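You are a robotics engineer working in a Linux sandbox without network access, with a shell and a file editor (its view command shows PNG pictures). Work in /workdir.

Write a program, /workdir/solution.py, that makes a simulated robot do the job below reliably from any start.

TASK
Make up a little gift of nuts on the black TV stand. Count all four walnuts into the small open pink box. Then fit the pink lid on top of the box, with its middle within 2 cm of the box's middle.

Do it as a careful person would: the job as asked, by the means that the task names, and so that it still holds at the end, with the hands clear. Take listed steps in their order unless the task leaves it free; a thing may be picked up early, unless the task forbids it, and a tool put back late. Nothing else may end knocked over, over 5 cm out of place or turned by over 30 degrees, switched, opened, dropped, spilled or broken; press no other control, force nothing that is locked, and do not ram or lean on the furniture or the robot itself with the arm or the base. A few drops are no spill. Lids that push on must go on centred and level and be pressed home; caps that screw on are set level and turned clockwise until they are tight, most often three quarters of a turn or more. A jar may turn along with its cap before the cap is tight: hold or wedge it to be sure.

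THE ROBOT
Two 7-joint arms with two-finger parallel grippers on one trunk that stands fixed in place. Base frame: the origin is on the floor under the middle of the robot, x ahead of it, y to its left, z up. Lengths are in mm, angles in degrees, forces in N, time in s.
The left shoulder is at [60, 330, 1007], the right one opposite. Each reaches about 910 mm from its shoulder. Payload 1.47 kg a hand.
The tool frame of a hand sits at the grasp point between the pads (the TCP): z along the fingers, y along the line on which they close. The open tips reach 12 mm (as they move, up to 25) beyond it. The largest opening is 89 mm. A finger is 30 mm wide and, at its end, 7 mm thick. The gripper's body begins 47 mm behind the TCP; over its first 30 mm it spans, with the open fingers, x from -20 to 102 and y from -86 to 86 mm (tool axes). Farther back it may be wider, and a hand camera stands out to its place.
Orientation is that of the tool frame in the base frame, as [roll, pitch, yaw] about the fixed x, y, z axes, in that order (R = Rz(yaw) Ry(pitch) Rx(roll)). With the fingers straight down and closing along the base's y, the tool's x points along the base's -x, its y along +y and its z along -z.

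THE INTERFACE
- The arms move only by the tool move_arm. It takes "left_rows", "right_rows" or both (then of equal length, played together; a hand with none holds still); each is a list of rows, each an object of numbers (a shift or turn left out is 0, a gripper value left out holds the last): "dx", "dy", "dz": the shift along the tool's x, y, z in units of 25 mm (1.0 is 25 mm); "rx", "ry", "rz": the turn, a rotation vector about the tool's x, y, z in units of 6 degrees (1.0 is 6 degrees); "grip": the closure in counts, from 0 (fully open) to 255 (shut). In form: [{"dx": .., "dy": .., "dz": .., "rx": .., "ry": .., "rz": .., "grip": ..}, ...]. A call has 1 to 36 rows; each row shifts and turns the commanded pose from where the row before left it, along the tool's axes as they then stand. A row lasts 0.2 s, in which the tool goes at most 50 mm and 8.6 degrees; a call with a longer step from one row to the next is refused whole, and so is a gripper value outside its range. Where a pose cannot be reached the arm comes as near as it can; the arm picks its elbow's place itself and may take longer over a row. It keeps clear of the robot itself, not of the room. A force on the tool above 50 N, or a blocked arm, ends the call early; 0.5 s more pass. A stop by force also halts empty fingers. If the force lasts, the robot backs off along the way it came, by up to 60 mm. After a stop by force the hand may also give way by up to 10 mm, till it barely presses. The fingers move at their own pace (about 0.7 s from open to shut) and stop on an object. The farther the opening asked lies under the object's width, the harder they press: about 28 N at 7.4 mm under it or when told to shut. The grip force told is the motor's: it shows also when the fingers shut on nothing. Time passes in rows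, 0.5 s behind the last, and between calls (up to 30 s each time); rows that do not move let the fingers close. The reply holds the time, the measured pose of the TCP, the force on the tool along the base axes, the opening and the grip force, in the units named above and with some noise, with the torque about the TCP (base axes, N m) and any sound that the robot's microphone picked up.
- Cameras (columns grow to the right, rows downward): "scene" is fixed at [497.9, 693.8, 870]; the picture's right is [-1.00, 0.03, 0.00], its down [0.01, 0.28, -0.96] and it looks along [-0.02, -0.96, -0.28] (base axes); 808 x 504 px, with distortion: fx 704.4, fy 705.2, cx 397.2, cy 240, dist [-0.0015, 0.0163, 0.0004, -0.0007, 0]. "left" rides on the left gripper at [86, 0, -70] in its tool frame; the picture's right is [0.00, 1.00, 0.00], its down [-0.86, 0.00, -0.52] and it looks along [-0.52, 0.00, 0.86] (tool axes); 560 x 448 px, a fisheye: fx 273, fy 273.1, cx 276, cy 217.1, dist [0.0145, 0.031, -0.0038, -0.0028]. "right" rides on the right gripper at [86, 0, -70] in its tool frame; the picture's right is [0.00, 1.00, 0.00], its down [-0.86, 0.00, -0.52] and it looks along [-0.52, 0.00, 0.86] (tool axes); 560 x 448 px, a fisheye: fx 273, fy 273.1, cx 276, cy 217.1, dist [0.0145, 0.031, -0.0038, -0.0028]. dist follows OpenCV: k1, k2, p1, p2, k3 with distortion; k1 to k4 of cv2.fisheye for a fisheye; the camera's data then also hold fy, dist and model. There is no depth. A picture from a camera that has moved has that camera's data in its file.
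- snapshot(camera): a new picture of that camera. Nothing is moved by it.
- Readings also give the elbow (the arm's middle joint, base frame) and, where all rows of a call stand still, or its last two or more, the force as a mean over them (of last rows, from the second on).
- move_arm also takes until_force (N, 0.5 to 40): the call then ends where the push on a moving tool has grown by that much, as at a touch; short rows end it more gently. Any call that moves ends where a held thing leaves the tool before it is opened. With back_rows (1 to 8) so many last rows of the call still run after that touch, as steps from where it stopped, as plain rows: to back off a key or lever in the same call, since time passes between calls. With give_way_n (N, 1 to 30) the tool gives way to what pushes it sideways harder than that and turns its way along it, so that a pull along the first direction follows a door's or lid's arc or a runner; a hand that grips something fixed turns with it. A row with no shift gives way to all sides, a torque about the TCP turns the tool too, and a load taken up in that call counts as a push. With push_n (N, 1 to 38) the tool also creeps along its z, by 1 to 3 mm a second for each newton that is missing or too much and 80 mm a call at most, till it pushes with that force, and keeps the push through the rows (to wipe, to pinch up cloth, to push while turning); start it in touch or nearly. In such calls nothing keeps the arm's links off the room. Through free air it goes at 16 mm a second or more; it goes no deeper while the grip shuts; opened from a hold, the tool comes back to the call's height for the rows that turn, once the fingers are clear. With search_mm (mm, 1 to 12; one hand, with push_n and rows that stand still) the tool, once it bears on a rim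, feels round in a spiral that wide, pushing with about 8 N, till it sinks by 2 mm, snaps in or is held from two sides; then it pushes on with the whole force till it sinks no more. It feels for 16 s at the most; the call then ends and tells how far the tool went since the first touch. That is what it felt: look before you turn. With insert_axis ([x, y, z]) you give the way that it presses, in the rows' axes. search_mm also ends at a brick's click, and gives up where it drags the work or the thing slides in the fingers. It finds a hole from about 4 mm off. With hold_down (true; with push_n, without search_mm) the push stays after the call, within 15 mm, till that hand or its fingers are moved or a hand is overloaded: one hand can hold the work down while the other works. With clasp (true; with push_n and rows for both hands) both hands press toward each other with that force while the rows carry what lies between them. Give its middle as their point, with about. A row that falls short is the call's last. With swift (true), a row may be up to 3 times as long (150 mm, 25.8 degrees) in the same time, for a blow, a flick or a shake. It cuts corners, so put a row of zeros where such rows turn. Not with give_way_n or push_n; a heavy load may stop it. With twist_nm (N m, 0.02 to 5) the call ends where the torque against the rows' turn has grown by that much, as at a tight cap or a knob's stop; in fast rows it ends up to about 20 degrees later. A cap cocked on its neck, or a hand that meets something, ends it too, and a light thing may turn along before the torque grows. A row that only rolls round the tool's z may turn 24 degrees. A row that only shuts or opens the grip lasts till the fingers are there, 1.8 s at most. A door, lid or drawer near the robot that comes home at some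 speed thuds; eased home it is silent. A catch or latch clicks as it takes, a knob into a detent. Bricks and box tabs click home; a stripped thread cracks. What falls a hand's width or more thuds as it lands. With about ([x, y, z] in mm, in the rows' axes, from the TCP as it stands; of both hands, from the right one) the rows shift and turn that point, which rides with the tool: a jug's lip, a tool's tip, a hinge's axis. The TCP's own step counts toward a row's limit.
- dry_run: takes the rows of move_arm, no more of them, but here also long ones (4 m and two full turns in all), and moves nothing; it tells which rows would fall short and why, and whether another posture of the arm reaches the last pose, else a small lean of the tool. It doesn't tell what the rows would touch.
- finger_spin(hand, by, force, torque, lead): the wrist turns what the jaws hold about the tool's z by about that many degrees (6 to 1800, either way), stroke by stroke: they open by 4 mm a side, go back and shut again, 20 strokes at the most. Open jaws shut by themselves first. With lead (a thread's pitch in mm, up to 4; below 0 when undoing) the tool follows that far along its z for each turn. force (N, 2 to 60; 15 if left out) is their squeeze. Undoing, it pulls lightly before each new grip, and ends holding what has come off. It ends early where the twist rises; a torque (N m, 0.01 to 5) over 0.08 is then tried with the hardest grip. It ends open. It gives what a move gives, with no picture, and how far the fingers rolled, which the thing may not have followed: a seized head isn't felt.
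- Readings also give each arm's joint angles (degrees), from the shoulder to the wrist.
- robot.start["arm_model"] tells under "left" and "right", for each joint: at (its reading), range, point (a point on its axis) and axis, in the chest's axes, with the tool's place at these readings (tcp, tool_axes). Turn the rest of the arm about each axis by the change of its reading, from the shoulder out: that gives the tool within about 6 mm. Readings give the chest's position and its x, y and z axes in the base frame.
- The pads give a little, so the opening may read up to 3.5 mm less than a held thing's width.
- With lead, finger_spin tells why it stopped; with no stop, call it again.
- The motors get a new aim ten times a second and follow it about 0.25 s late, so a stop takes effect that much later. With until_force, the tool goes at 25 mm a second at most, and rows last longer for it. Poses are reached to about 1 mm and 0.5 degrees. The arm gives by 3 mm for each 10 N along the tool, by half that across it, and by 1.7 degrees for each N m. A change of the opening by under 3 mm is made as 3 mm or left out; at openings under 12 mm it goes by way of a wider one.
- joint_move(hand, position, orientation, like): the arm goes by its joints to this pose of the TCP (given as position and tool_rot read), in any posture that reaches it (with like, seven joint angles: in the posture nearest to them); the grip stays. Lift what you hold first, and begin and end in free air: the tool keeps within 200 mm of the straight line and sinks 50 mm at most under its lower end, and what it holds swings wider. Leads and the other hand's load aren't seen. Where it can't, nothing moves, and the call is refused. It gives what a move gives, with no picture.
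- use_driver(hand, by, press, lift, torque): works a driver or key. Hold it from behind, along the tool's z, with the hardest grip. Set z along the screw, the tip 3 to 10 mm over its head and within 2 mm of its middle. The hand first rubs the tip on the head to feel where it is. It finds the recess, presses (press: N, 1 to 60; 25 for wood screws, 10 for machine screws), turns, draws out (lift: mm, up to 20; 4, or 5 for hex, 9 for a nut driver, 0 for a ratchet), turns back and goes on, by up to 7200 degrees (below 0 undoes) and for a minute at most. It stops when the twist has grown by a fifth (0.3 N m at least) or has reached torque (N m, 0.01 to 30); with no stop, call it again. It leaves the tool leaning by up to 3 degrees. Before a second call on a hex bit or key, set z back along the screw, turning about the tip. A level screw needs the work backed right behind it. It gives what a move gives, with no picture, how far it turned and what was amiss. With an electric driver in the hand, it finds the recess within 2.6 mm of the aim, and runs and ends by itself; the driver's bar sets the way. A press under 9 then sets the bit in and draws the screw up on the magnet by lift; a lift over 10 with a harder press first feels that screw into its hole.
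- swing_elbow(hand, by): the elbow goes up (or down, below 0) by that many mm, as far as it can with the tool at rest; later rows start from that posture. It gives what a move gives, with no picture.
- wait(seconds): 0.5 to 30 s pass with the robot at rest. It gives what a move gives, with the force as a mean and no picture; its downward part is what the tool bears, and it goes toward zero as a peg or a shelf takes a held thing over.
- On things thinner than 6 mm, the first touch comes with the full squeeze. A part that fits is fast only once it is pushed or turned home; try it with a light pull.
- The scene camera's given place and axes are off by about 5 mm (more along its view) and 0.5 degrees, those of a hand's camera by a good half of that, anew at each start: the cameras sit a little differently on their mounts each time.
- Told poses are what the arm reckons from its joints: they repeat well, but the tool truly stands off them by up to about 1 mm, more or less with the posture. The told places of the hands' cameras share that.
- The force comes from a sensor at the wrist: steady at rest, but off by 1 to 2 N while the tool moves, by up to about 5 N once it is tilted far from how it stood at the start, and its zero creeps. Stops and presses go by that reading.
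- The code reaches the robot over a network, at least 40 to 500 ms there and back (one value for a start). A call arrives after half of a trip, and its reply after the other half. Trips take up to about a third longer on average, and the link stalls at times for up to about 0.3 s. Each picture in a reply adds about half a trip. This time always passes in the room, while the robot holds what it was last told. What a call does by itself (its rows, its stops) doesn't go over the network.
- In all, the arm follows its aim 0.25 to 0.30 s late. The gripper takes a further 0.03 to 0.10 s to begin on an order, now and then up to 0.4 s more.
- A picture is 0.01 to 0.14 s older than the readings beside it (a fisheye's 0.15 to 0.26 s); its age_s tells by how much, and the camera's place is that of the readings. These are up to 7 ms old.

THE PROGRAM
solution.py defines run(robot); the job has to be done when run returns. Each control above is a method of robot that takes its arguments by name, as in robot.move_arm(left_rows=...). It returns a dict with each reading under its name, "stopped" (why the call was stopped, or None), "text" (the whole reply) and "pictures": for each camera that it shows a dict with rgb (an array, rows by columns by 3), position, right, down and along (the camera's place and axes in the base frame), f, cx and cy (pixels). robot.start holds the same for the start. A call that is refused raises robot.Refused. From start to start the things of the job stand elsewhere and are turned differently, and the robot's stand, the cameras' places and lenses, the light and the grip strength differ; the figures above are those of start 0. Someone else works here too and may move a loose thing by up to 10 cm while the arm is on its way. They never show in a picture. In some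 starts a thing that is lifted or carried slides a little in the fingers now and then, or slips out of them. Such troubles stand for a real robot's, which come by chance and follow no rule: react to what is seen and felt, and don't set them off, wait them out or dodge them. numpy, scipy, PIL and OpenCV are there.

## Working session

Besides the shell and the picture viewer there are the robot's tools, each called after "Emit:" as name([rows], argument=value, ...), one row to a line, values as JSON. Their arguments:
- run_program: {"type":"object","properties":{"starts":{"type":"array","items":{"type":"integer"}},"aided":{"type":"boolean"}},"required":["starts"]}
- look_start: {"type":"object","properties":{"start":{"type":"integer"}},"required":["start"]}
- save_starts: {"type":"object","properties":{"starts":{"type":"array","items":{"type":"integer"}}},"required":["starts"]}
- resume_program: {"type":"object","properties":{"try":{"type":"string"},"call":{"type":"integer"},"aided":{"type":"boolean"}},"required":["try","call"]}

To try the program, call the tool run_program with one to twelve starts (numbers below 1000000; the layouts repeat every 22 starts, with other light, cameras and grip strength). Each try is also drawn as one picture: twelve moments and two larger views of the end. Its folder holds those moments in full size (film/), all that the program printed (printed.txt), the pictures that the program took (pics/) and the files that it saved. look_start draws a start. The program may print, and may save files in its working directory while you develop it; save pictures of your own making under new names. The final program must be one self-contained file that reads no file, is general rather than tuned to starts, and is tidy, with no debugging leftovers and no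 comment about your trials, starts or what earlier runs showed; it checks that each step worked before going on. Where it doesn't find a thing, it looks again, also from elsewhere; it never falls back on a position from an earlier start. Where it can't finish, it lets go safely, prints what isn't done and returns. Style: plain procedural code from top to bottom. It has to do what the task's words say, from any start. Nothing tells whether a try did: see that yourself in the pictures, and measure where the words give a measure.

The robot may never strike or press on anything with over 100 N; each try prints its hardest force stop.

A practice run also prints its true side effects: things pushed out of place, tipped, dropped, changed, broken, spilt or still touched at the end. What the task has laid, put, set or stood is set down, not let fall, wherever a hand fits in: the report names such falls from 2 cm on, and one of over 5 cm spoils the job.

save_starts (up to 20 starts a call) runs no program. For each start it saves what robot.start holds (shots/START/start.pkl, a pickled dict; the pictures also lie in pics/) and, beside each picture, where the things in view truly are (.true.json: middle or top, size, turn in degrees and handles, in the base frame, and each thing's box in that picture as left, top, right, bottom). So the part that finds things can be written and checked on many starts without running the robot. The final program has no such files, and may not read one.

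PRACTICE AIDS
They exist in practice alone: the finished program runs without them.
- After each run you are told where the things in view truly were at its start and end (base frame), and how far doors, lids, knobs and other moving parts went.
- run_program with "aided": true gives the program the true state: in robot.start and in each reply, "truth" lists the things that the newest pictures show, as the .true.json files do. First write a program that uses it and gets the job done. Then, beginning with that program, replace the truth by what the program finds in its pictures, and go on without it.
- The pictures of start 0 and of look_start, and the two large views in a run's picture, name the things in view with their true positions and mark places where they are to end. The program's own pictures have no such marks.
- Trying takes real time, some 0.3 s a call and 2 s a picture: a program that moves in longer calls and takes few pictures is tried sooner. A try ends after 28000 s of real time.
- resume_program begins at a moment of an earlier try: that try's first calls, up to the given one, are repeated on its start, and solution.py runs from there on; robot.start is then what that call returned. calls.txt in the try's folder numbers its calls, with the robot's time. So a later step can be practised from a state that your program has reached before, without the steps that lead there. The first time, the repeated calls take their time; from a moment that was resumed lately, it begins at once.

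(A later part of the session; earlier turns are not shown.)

```bash
cd /workdir && ls && ls runs | tail -15 && wc -l src/*.py dev.py && cat runs/014_start104/log.txt | tail -60
```

```text
base.py
boxlog.py
build.py
dev.py
ds.py
dump.py
e1.py
e2.py
e3.py
e4.py
e5.py
e6.py
ed.py
f1.py
f2.py
f3.py
f4.py
fake.py
grid.py
kin.py
lib.py
m1.png
m2.png
m3.png
mont.py
mos.npy
pics
runs
sheet.py
shots
solution.py
spheres.py
src
start0
t1.py
t10.py
t11.py
t12.py
t13.py
t14.py
t15.py
t16.py
t17.py
t18.py
t19.py
t2.py
t20.py
t21.py
t22.py
t23.py
t3.py
t4.py
t5.py
t6.py
t7.py
t8.py
t9.py
v1.py
v2.py
v3.py
vlib.py
013_start20
013_start21
013_start4
014_start101
014_start102
014_start103
014_start104
014_start105
014_start106
014_start107
014_start108
014_start109
014_start110
014_start111
014_start112
   67 src/a_head.py
  239 src/b_geometry.py
  306 src/c_plan.py
  157 src/d_vision.py
  199 src/e_things.py
  186 src/f_motion.py
  231 src/g_watch.py
  354 src/h_skills.py
   75 dev.py
 1814 total
 186.9     = track lid False (601.7 158.0 460.0 | y52.4 p0.0 r-0.0) TRUE [602.0, 157.0, 468.0] y-127.0 t0 
 186.9     = track_nuts [ 614.7 -150.2  487.4]d[-0.3 -2.2  0.4] [ 677.8 -153.7  486.7]d[-1.2  1.3 -0.3] [647.3 -83.7 487. ]d[-0.7  0.3  0. ] inbox 0 
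 191.2     = move False 5 want [643.7 -79.4 502.4] at (643.4 -79.3 502.5 | y130.0 p19.5 r179.9) F [-0.2, -0.2, 0.4] gap 52.5  
 192.3     = look #20 (643.2 -79.2 502.3 | y130.0 p19.5 r179.9) 
 192.3     = nut_share 1.00 
 193.9     = set_gap 0 -> 35.5 
 195.8     = move False  want [627.2 -59.8 587.9] at (627.1 -59.6 587.0 | y130.1 p20.1 r-179.9) F [-0.4, -0.2, -0.2] gap 35.5  
 195.8   > box_nut left
 195.8     > approach put a walnut into the box left cost 35 end (689.8 53.3 523.4 | y-4.1 p-20.0 r180.0)
 195.8       = plan_route left legs 1 room 13 
 199.5     ! approach Trouble('the left arm was stopped on its way: stopped (left hand): the arm was blocked; the commanded pose is now the measured one')
 199.5   ! box_nut Trouble('the left arm was stopped on its way: stopped (left hand): the arm was blocked; the commanded pose is now the measured one')
 199.5 ! shift_next_nut Trouble('the left arm was stopped on its way: stopped (left hand): the arm was blocked; the commanded pose is now the measured one')
 199.5 PRINT Setback: the left arm was stopped on its way: stopped (left hand): the arm was blocked; the commanded pose is now the measured one.
 199.5 > put_down 
 199.5   > approach put a thing down left cost 18 end (643.7 -79.4 502.4 | y130.0 p20.0 r180.0)
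 199.5     = plan_route left legs 4 room -5 
 206.7   = move False 5 want [638.2 -72.9 525.9] at (637.4 -73.4 525.8 | y130.3 p19.9 r-180.0) F [-0.5, -0.1, -0.1] gap 35.5  
 210.2   = move True 3 want [643.7 -79.4 499.4] at (644.0 -78.5 502.4 | y129.9 p19.9 r180.0) F [-0.1, -0.2, 0.6] gap 35.5 stopped in row 14 (left hand): the force on the tool changed by as much as was asked; the  
 211.2   = set_gap 50 -> 49.3 
 213.1   = move False  want [627.2 -59.8 587.9] at (626.3 -59.0 586.6 | y129.8 p19.8 r-179.9) F [-0.3, 0.0, -0.4] gap 49.3  
 214.2 = look #21 (626.5 -59.4 587.5 | y129.8 p19.9 r180.0) 
 214.2 = track box True (684.9 53.6 460.0 | y85.9 p0.0 r0.0) TRUE [686.0, 54.0, 498.0] y-94.0 t0 
 214.2 = track lid False (601.7 158.0 460.0 | y52.4 p0.0 r-0.0) TRUE [602.0, 157.0, 468.0] y-127.0 t0 
 214.2 = track_nuts [ 614.7 -150.3  487.4]d[-0.3 -2.3  0.4] [ 677.8 -153.6  486.7]d[-1.2  1.4 -0.3] [647.1 -83.5 487. ]d[-1.9  0.5 -0. ] inbox 0 
 214.2 > shift_next_nut 
 214.2   > pick_nut [647.1 -83.5 487. ] seat [ 0.  -0.  16.4] left cost 18 end (643.5 -79.2 502.4 | y130.0 p20.0 r180.0)
 214.2     > approach pick up a walnut left cost 18 end (643.5 -79.2 502.4 | y130.0 p20.0 r180.0)
 214.2       = plan_route left legs 1 room 49 
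 218.4     = set_gap 52 -> 52.5 
 219.4     = look #22 (626.7 -59.7 587.7 | y129.8 p19.9 r-179.9) 
 219.4     = track box True (684.9 53.6 460.0 | y85.9 p0.0 r0.0) TRUE [686.0, 54.0, 498.0] y-94.0 t0 
 219.4     = track lid False (601.7 158.0 460.0 | y52.4 p0.0 r-0.0) TRUE [602.0, 157.0, 468.0] y-127.0 t0 
 219.4     = track_nuts [ 614.7 -150.3  487.4]d[-0.3 -2.3  0.4] [ 677.7 -153.6  486.7]d[-1.3  1.4 -0.3] [647.2 -83.5 487. ]d[-1.8  0.5 -0. ] inbox 0 
 223.8     = move False 5 want [643.6 -79.2 502.4] at (643.3 -78.8 502.5 | y130.3 p19.9 r180.0) F [0.0, 0.2, 0.6] gap 52.5  
 224.8     = look #23 (643.5 -79.1 502.8 | y130.3 p19.9 r-179.9) 
 224.8     = nut_share 1.00 
 226.1     = set_gap 0 -> 35.5 
 228.2     = move False  want [627.1 -59.6 587.9] at (626.7 -59.4 587.5 | y129.8 p20.2 r180.0) F [-0.3, -0.4, 0.2] gap 35.5  
 228.2   > box_nut left
 228.2     > approach put a walnut into the box left cost 35 end (689.8 53.3 523.4 | y-4.1 p-20.0 r180.0)
 228.2       = plan_route left legs 1 room 13 
 232.0     ! approach Trouble('the left arm was stopped on its way: stopped (left hand): the arm was blocked; the commanded pose is now the measured one')
 232.0   ! box_nut Trouble('the left arm was stopped on its way: stopped (left hand): the arm was blocked; the commanded pose is now the measured one')
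 232.0 ! shift_next_nut Trouble('the left arm was stopped on its way: stopped (left hand): the arm was blocked; the commanded pose is now the measured one')
 232.0 PRINT Setback: the left arm was stopped on its way: stopped (left hand): the arm was blocked; the commanded pose is now the measured one.
 232.0 > put_down 
 232.0   > approach put a thing down left cost 18 end (643.6 -79.2 502.4 | y130.0 p20.0 r180.0)
 232.0     = plan_route left legs 4 room -5 
 239.4   = move False 5 want [638.1 -72.7 525.9] at (637.6 -72.2 525.8 | y130.3 p20.0 r-179.9) F [-0.4, -0.3, 0.2] gap 35.5  
 242.8   = move True 3 want [643.6 -79.2 499.4] at (643.0 -79.2 502.8 | y129.7 p19.7 r179.7) F [0.3, -0.5, 0.6] gap 35.5 stopped in row 14 (left hand): the force on the tool changed by as much as was asked; the  
 243.8   = set_gap 50 -> 49.3 
 245.7   = move False  want [627.1 -59.6 587.9] at (626.7 -59.4 587.2 | y130.3 p20.0 r-179.9) F [-0.8, -0.2, -0.1] gap 49.3  
 246.8 = look #24 (627.1 -59.8 587.5 | y130.3 p20.0 r-179.9) 
 246.8 = track box True (684.9 53.6 460.0 | y85.9 p0.0 r0.0) TRUE [686.0, 54.0, 498.0] y-94.0 t0 
 246.8 = track lid False (601.7 158.0 460.0 | y52.4 p0.0 r-0.0) TRUE [602.0, 157.0, 468.0] y-127.0 t0 
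 246.8 = track_nuts [ 614.7 -150.3  487.4]d[-0.3 -2.3  0.4] [ 677.7 -153.6  486.7]d[-1.3  1.4 -0.3] [646.  -83.7 487. ]d[-1.   0.3 -0. ] inbox 0 
 246.8 = plan_route left legs 4 room 32 
 253.8 = set_gap 89 -> 88.3 
 253.8 PRINT Not done: 1 of 4 walnuts are in the box, and the lid is not fitted.
```

```bash
cd /workdir && cat src/a_head.py src/b_geometry.py
```

```text
"""Put the four walnuts into the pink box, then fit its lid and press it home.

Lengths are in mm and angles in degrees. A pose is a 4x4 matrix in the base frame.
"""
import cv2
import numpy as np
from scipy.optimize import least_squares
from scipy.spatial.transform import Rotation

HANDS = ("left", "right")
SIDE = {"left": 1, "right": -1}

# Sizes of the things. The poses of box and lid lie at the middle of their undersides.
TOP = 460.0
BOX = np.array([82.0, 72.0, 76.0])
LID = np.array([90.0, 80.0, 16.0])
TRAY = np.array([170.0, 110.0, 12.0])  # the tablet case that the walnuts lie on
WALL = 3.0
RIM = TOP + BOX[2]
LID_HOME = RIM - 12.0
NUT_COUNT = 4
NUT_RADIUS = 17.0
NUT_LEVELS = (TOP + 27.0, TOP + 15.0)  # middle of a walnut on the tablet case, on the bare top
BOWL_RADIUS = 150.0
BOWL_RIM = TOP + 155.0
BALL_RADIUS = 36.0

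# The furniture, measured from the middle of the stand's front edge (x back, y left).
STAND_OUTLINE = np.array([(0, 361), (73, 413), (150, 411), (368, 200),
                          (368, -200), (150, -411), (73, -413), (0, -361)], float)
TV_FACE = (143.0, -1.5, 0.0, -11.65)
TV_BOTTOM = 808.0
CHIMNEY_CORNER = (63.5, 464.0, 0.0, 24.0)

# The upright left arm as balls: link, x, y, z from the shoulder, radius. The right arm mirrors it.
ARM_BALLS = np.array([
    (1, 0, -65, 0, 48), (1, 0, -65, 120, 48), (1, 0, 0, 120, 50), (1, 0, 0, 190, 48),
    (2, 0, 0, 293, 52), (2, 0, 45, 293, 50), (2, 0, 80, 293, 48), (2, 52, 80, 293, 48),
    (3, 52, 45, 293, 46), (3, 15, 80, 325, 48), (3, -25, 80, 365, 48), (3, -25, 45, 365, 48),
    (3, -25, 0, 365, 48), (3, -25, 0, 425, 45), (3, -25, 0, 485, 46), (4, -25, 30, 535, 42),
    (4, -25, 60, 585, 36), (4, -25, 62, 635, 40), (5, -25, 0, 635, 42), (5, -63, 0, 645, 44)], float)
# Wrist, gripper body and camera as balls in the tool frame: x, y, z, radius.
BODY_BALLS = np.array([
    (0, 0, -243, 46), (0, 0, -205, 42), (0, 0, -165, 40), (0, 45, -163, 13), (0, -45, -163, 13),
    (0, 12, -135, 37), (0, -12, -135, 37), (2, 20, -105, 33), (2, -20, -105, 33),
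    (4, 29, -72, 26), (4, 0, -72, 26), (4, -29, -72, 26),
    (92, 6, -80, 17.5), (92, -6, -80, 17.5), (70, 0, -96, 10), (52, 0, -110, 10)]
    + [(-49, y, z, 7) for y in (-10, 0, 10) for z in (-88, -100, -112)], float)
JOINT_LOW = np.array([-160.0, -100.0, -130.0, 40.0, -165.0, -60.0, -166.0])
JOINT_HIGH = np.array([160.0, 108.0, 130.0, 168.0, 165.0, 140.0, 166.0])
WRIST_REACH = 640.0
CAMERA = np.array([86.0, 0.0, -70.0])

OPEN = 89.0
NUT_GAP = 52.0
# Where each walnut is best let go, in the box's frame: one to a corner, so that they do not pile up.
BOX_SPOTS = np.array([(9, 15, 43), (-9, -15, 43), (-9, 15, 53), (9, -15, 53)], float)
FLAT = (8, 8, 1e-3, 6, 1e-3, 1e-3)  # how far a thing that stands on the top may be off its known pose

world = {}
rng = np.random.default_rng(0)


class Trouble(Exception):
    """A step could not be done."""


# ---------------------------------------------------------------- geometry

def pose(x=0.0, y=0.0, z=0.0, yaw=0.0, pitch=0.0, roll=0.0):
    """One pose, or many if the arguments are arrays."""
    values = np.stack(np.broadcast_arrays(x, y, z, roll, pitch, yaw), -1).astype(float)
    flat = values.reshape(-1, 6)
    out = np.tile(np.eye(4), (len(flat), 1, 1))
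    out[:, :3, :3] = Rotation.from_euler("xyz", flat[:, 3:], degrees=True).as_matrix()
    out[:, :3, 3] = flat[:, :3]
    return out.reshape(values.shape[:-1] + (4, 4))


def inverse(frame):
    return np.linalg.inv(frame)


def apply(frame, points):
    """Points (..., n, 3) given in a frame (..., 4, 4), in the frame's parent."""
    return np.asarray(points, float) @ np.swapaxes(frame[..., :3, :3], -1, -2) + frame[..., None, :3, 3]


def shifted(frame, offset):
    out = frame + np.zeros(np.shape(offset)[:-1] + (4, 4))
    out[..., :3, 3] += offset
    return out


def heading(frame):
    return np.degrees(np.arctan2(frame[..., 1, 0], frame[..., 0, 0]))


def lean(frame):
    return np.degrees(np.arccos(np.clip(frame[..., 2, 2], -1, 1)))


def norm(vectors):
    return np.linalg.norm(vectors, axis=-1)


def apart(first, second):
    """Level distance between two poses."""
    return norm(first[..., :2, 3] - second[..., :2, 3])


def wrap(angle, period=360.0):
    return (angle + period / 2) % period - period / 2


def combinations(*choices):
    return [axis.ravel().astype(float) for axis in np.meshgrid(*choices, indexing="ij")]


def inside_stand(points):
    """How far points lie inside the outline of the stand's top."""
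    local = apply(inverse(world["stand"]), np.reshape(points, (-1, 3)))[:, None, :2]
    along = np.roll(STAND_OUTLINE, -1, 0) - STAND_OUTLINE
    inward = along[:, ::-1] * (1, -1) / norm(along)[:, None]
    return ((local - STAND_OUTLINE) * inward).sum(-1).min(-1).reshape(np.shape(points)[:-1])


# ---------------------------------------------------------------- the arms

def set_up_arm(hand, start):
    """Keep the joint axes and the tool as they stand with all joints at zero."""
    model = start["arm_model"][hand]
    chest = np.array(start["chest position"], float)
    tool = np.eye(4)
    tool[:3, :3] = Rotation.from_matrix(np.array(model["tool_axes"], float).T).as_matrix()
    tool[:3, 3] = chest + model["tcp"]
    axes = np.array(model["axis"], float)
    world[hand] = {"points": chest + model["point"], "axes": axes / norm(axes)[:, None], "tool": tool,
                   "mount": np.zeros(6), "calibrated": False, "load": None, "parked": False, "park": None}
    _, tool, points, axes = forward(hand, -np.array([model["at"]], float))
    world[hand].update(points=points[0], axes=axes[0], tool=tool[0])


def forward(hand, joints):
    """Link motions, tool poses, and joint points and axes, for postures (n, 7)."""
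    arm = world[hand]
    angles = np.radians(joints)[:, :, None, None]
    link = np.tile(np.eye(4), (len(joints), 1, 1))
    links = []
    for i, (point, axis) in enumerate(zip(arm["points"], arm["axes"])):
        cross = np.cross(np.eye(3), axis)
        step = np.tile(np.eye(4), (len(joints), 1, 1))
        step[:, :3, :3] += np.sin(angles[:, i]) * cross + (1 - np.cos(angles[:, i])) * (cross @ cross)
        step[:, :3, 3] = point - step[:, :3, :3] @ point
        link = link @ step
        links.append(link)
    links = np.stack(links, 1)
    points = np.einsum("nijk,ik->nij", links[:, :, :3, :3], arm["points"]) + links[:, :, :3, 3]
    axes = np.einsum("nijk,ik->nij", links[:, :, :3, :3], arm["axes"])
    return links, link @ arm["tool"], points, axes


def reach(hand, goals, joints, steps):
    """Postures near the given ones that put the tool at the goals, and whether they do."""
    joints = np.array(joints, float)
    for _ in range(steps + 1):
        _, tool, points, axes = forward(hand, joints)
        turn = Rotation.from_matrix(goals[:, :3, :3] @ np.swapaxes(tool[:, :3, :3], 1, 2)).as_rotvec()
        error = np.concatenate([(goals[:, :3, 3] - tool[:, :3, 3]) / 200, turn], 1)
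        rates = np.concatenate([np.cross(axes, tool[:, None, :3, 3] - points) / 200, axes], 2)
        weights = np.linalg.solve(np.swapaxes(rates, 1, 2) @ rates + 2e-3 * np.eye(6), error[:, :, None])
        change = np.degrees(rates @ weights)[:, :, 0]
        change /= np.maximum(1, np.abs(change[:, :6]).max(1) / 20)[:, None]
        joints[:, :6] = np.clip(joints[:, :6] + change[:, :6], JOINT_LOW[:6], JOINT_HIGH[:6])
        joints[:, 6] = wrap(joints[:, 6] + change[:, 6])
    return joints, (norm(error) < 0.003) & (np.abs(joints[:, 6]) < JOINT_HIGH[6])


def first_guesses(hand, goals):
    """Rough postures for each goal, with the elbow swung in and out: (n, guesses, 7)."""
    way = goals[:, :3, 3] - 247 * goals[:, :3, 2] - world[hand]["points"][0]
    facing = -SIDE[hand] * np.degrees(np.arctan2(way[:, 1], way[:, 0]))
    guesses = [(-0.7 * swing, 55, swing, 95, -0.9 * swing, 40, 0) for swing in (-75, -45, -20, 0, 25, 55)]
    return np.array(guesses, float) + facing[:, None, None] * np.eye(7)[0]


def finger_root(gap):
    """Where along the tool's z a finger is hinged; its tip lies 61 mm farther on."""
    return -91 + np.sqrt(55 ** 2 - (gap / 2 - 9) ** 2)


def hand_balls(gap, load=None):
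    """The hand at an opening, with what it holds, as balls in the tool frame."""
    root = finger_root(gap)
    swing = np.arctan2(root + 91, gap / 2 - 9) - np.radians(29.5)
    knuckle = np.array([0, 35 + 49 * np.cos(swing), -91 + 49 * np.sin(swing), 9])
    hinge = np.array([0, gap / 2 + 26, root, 8])
    finger = [(x, gap / 2 + 3.5, root + z, 4.5) for x in (-12, 0, 12) for z in (57, 48)]
    finger += [(x, gap / 2 + y, root + z, 7.5) for x in (-9, 9) for y, z in ((5, 38), (6.5, 27), (11, 15), (19, 7))]
    finger = np.array(finger + [hinge, (hinge + knuckle) / 2, knuckle])
    return np.vstack([BODY_BALLS, finger, finger * (1, -1, 1, 1)] + ([] if load is None else [load]))


def arm_balls(hand, links):
    centres = world[hand]["points"][0] + ARM_BALLS[:, 1:4] * (1, SIDE[hand], 1)
    return apply(links[:, ARM_BALLS[:, 0].astype(int)], centres[:, None])[:, :, 0]


# ---------------------------------------------------------------- obstacles
# A solid is an upright prism: x, y, heading, half length, half width, rounding, bottom, top.

def block(frame, low, high, pad):
    middle = apply(frame, [np.add(low, high) / 2])[0]
    half = np.subtract(high, low) / 2
    return (*middle[:2], heading(frame), *half[:2], pad, middle[2] - half[2] - pad, middle[2] + half[2] + pad)


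def column(point, radius, bottom, top):
    return (point[0], point[1], 0, 0, 0, radius, bottom, top)


def thing_block(frame, size, pad):
    return block(frame, (-size[0] / 2, -size[1] / 2, 0), (size[0] / 2, size[1] / 2, size[2]), pad)


def nut_column(nut):
    return column(nut["at"], NUT_RADIUS + 3, TOP, nut["at"][2] + 17)


def tray_block(top):
    return block(world["tray"], (*-TRAY[:2] / 2, 0), (*TRAY[:2] / 2, top - TOP), 0)


def box_walls(frame):
    x, y = BOX[:2] / 2
    return [block(frame, (left, near, 0), (right, far, BOX[2]), 0) for left, near, right, far in
            ((-x, -y, x, WALL - y), (-x, y - WALL, x, y), (-x, -y, WALL - x, y), (x - WALL, -y, x, y))]


def furniture():
    """The room, the robot's trunk and the ornaments, each with a safety pad."""
    television = world["stand"] @ pose(*TV_FACE)
    chimney = world["stand"] @ pose(*CHIMNEY_CORNER)
    solids = [block(television, (0, -520, TV_BOTTOM), (600, 620, 1500), 10),
              block(chimney, (0, 0, 0), (600, 1500, 2500), 15),
              block(chimney, (-105, 125, 0), (0, 1500, 1030), 15),
              block(chimney, (-85, 225, 0), (0, 1500, 1200), 15),
              block(chimney, (276, -1500, 0), (600, 0, 2500), 15),
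              block(chimney, (-1500, -1500, 0), (600, -965, 2500), 0),
              block(np.eye(4), (-170, -455, 0), (172, 455, 740), 25)]
    for radius, bottom, top in ((BOWL_RADIUS, -10, 0), (125, -24, 0), (90, -100, 0), (60, -155, 0)):
        solids.append(column(world["bowl"], radius + 3, BOWL_RIM + bottom - 2, BOWL_RIM + top + 3))
    if world["ball"] is not None:
        solids.append(column(world["ball"], BALL_RADIUS + 6, TOP, TOP + 68))
    return solids


def loose_things(without=()):
    solids = [nut_column(nut) for nut in world["nuts"] if not any(nut is other for other in without)]
    for name, size in (("box", BOX), ("lid", LID)):
        if world[name] is not None and not any(world[name] is other for other in without):
            solids.append(thing_block(world[name], size, 3))
    return solids


def other_arm(hand, parked=False):
    """The other arm, as it stands or as it will stand once parked."""
    other = HANDS[hand == "left"]
    if parked and world[other]["park"] is None:
        return []
    links, tool, _, _ = forward(other, (world[other]["park"]["joints"] if parked else joints_now(other))[None])
    balls = np.array([(0, 0, -243, 46), (0, 0, -170, 55), (0, 0, -80, 90), (92, 0, -80, 21), (0, 0, -10, 60)])
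    centres = np.vstack([arm_balls(other, links)[0], apply(tool[0], balls[:, :3])])
    radii = np.concatenate([ARM_BALLS[:, 4], balls[:, 3]]) + 20
    solids = [column(centre, radius, centre[2] - radius, centre[2] + radius) for centre, radius in zip(centres, radii)]
    return solids + [column(world[other]["points"][0], 85, 740, 1080)]


def clearance(centres, radii, solids):
    """The least gap, up to 60 mm, between each set of balls (..., n, 3) and the solids."""
    x, y, z = np.moveaxis(centres, -1, 0).astype(np.float32)
    least = np.full(x.shape, 200, np.float32)
    low, high = (extreme(np.reshape(centres, (-1, 3)), 0) for extreme in (np.min, np.max))
    for cx, cy, angle, length, width, rounding, bottom, top in np.array(solids, np.float32):
        spread = np.hypot(length, width) + rounding
        if np.maximum(low - (cx + spread, cy + spread, top), (cx - spread, cy - spread, bottom) - high).max() > 110:
            continue
        cos, sin = np.cos(np.radians(angle)), np.sin(np.radians(angle))
        u = np.abs((x - cx) * cos + (y - cy) * sin) - length
        v = np.abs((y - cy) * cos - (x - cx) * sin) - width
        level = np.sqrt(np.maximum(u, 0) ** 2 + np.maximum(v, 0) ** 2) + np.minimum(np.maximum(u, v), 0) - rounding
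        upright = np.maximum(bottom - z, z - top)
        gap = np.sqrt(np.maximum(level, 0) ** 2 + np.maximum(upright, 0) ** 2)
        least = np.minimum(least, gap + np.minimum(np.maximum(level, upright), 0))
    return np.minimum((least - radii).min(-1), 60)


def hand_clearance(hand, tools, balls, solids):
    """Room round the hand: to the solids, to its own shoulder and, fingers apart, to the stand's top."""
    centres = apply(tools, balls[:, :3])
    shoulder = column(world[hand]["points"][0], 110, 740, 1110)
    body = len(BODY_BALLS)
    over_top = (centres[..., :body, 2] - balls[:body, 3]).min(-1) - (TOP + 14)
    return np.minimum(clearance(centres, balls[:, 3], solids + [shoulder]), over_top)
```

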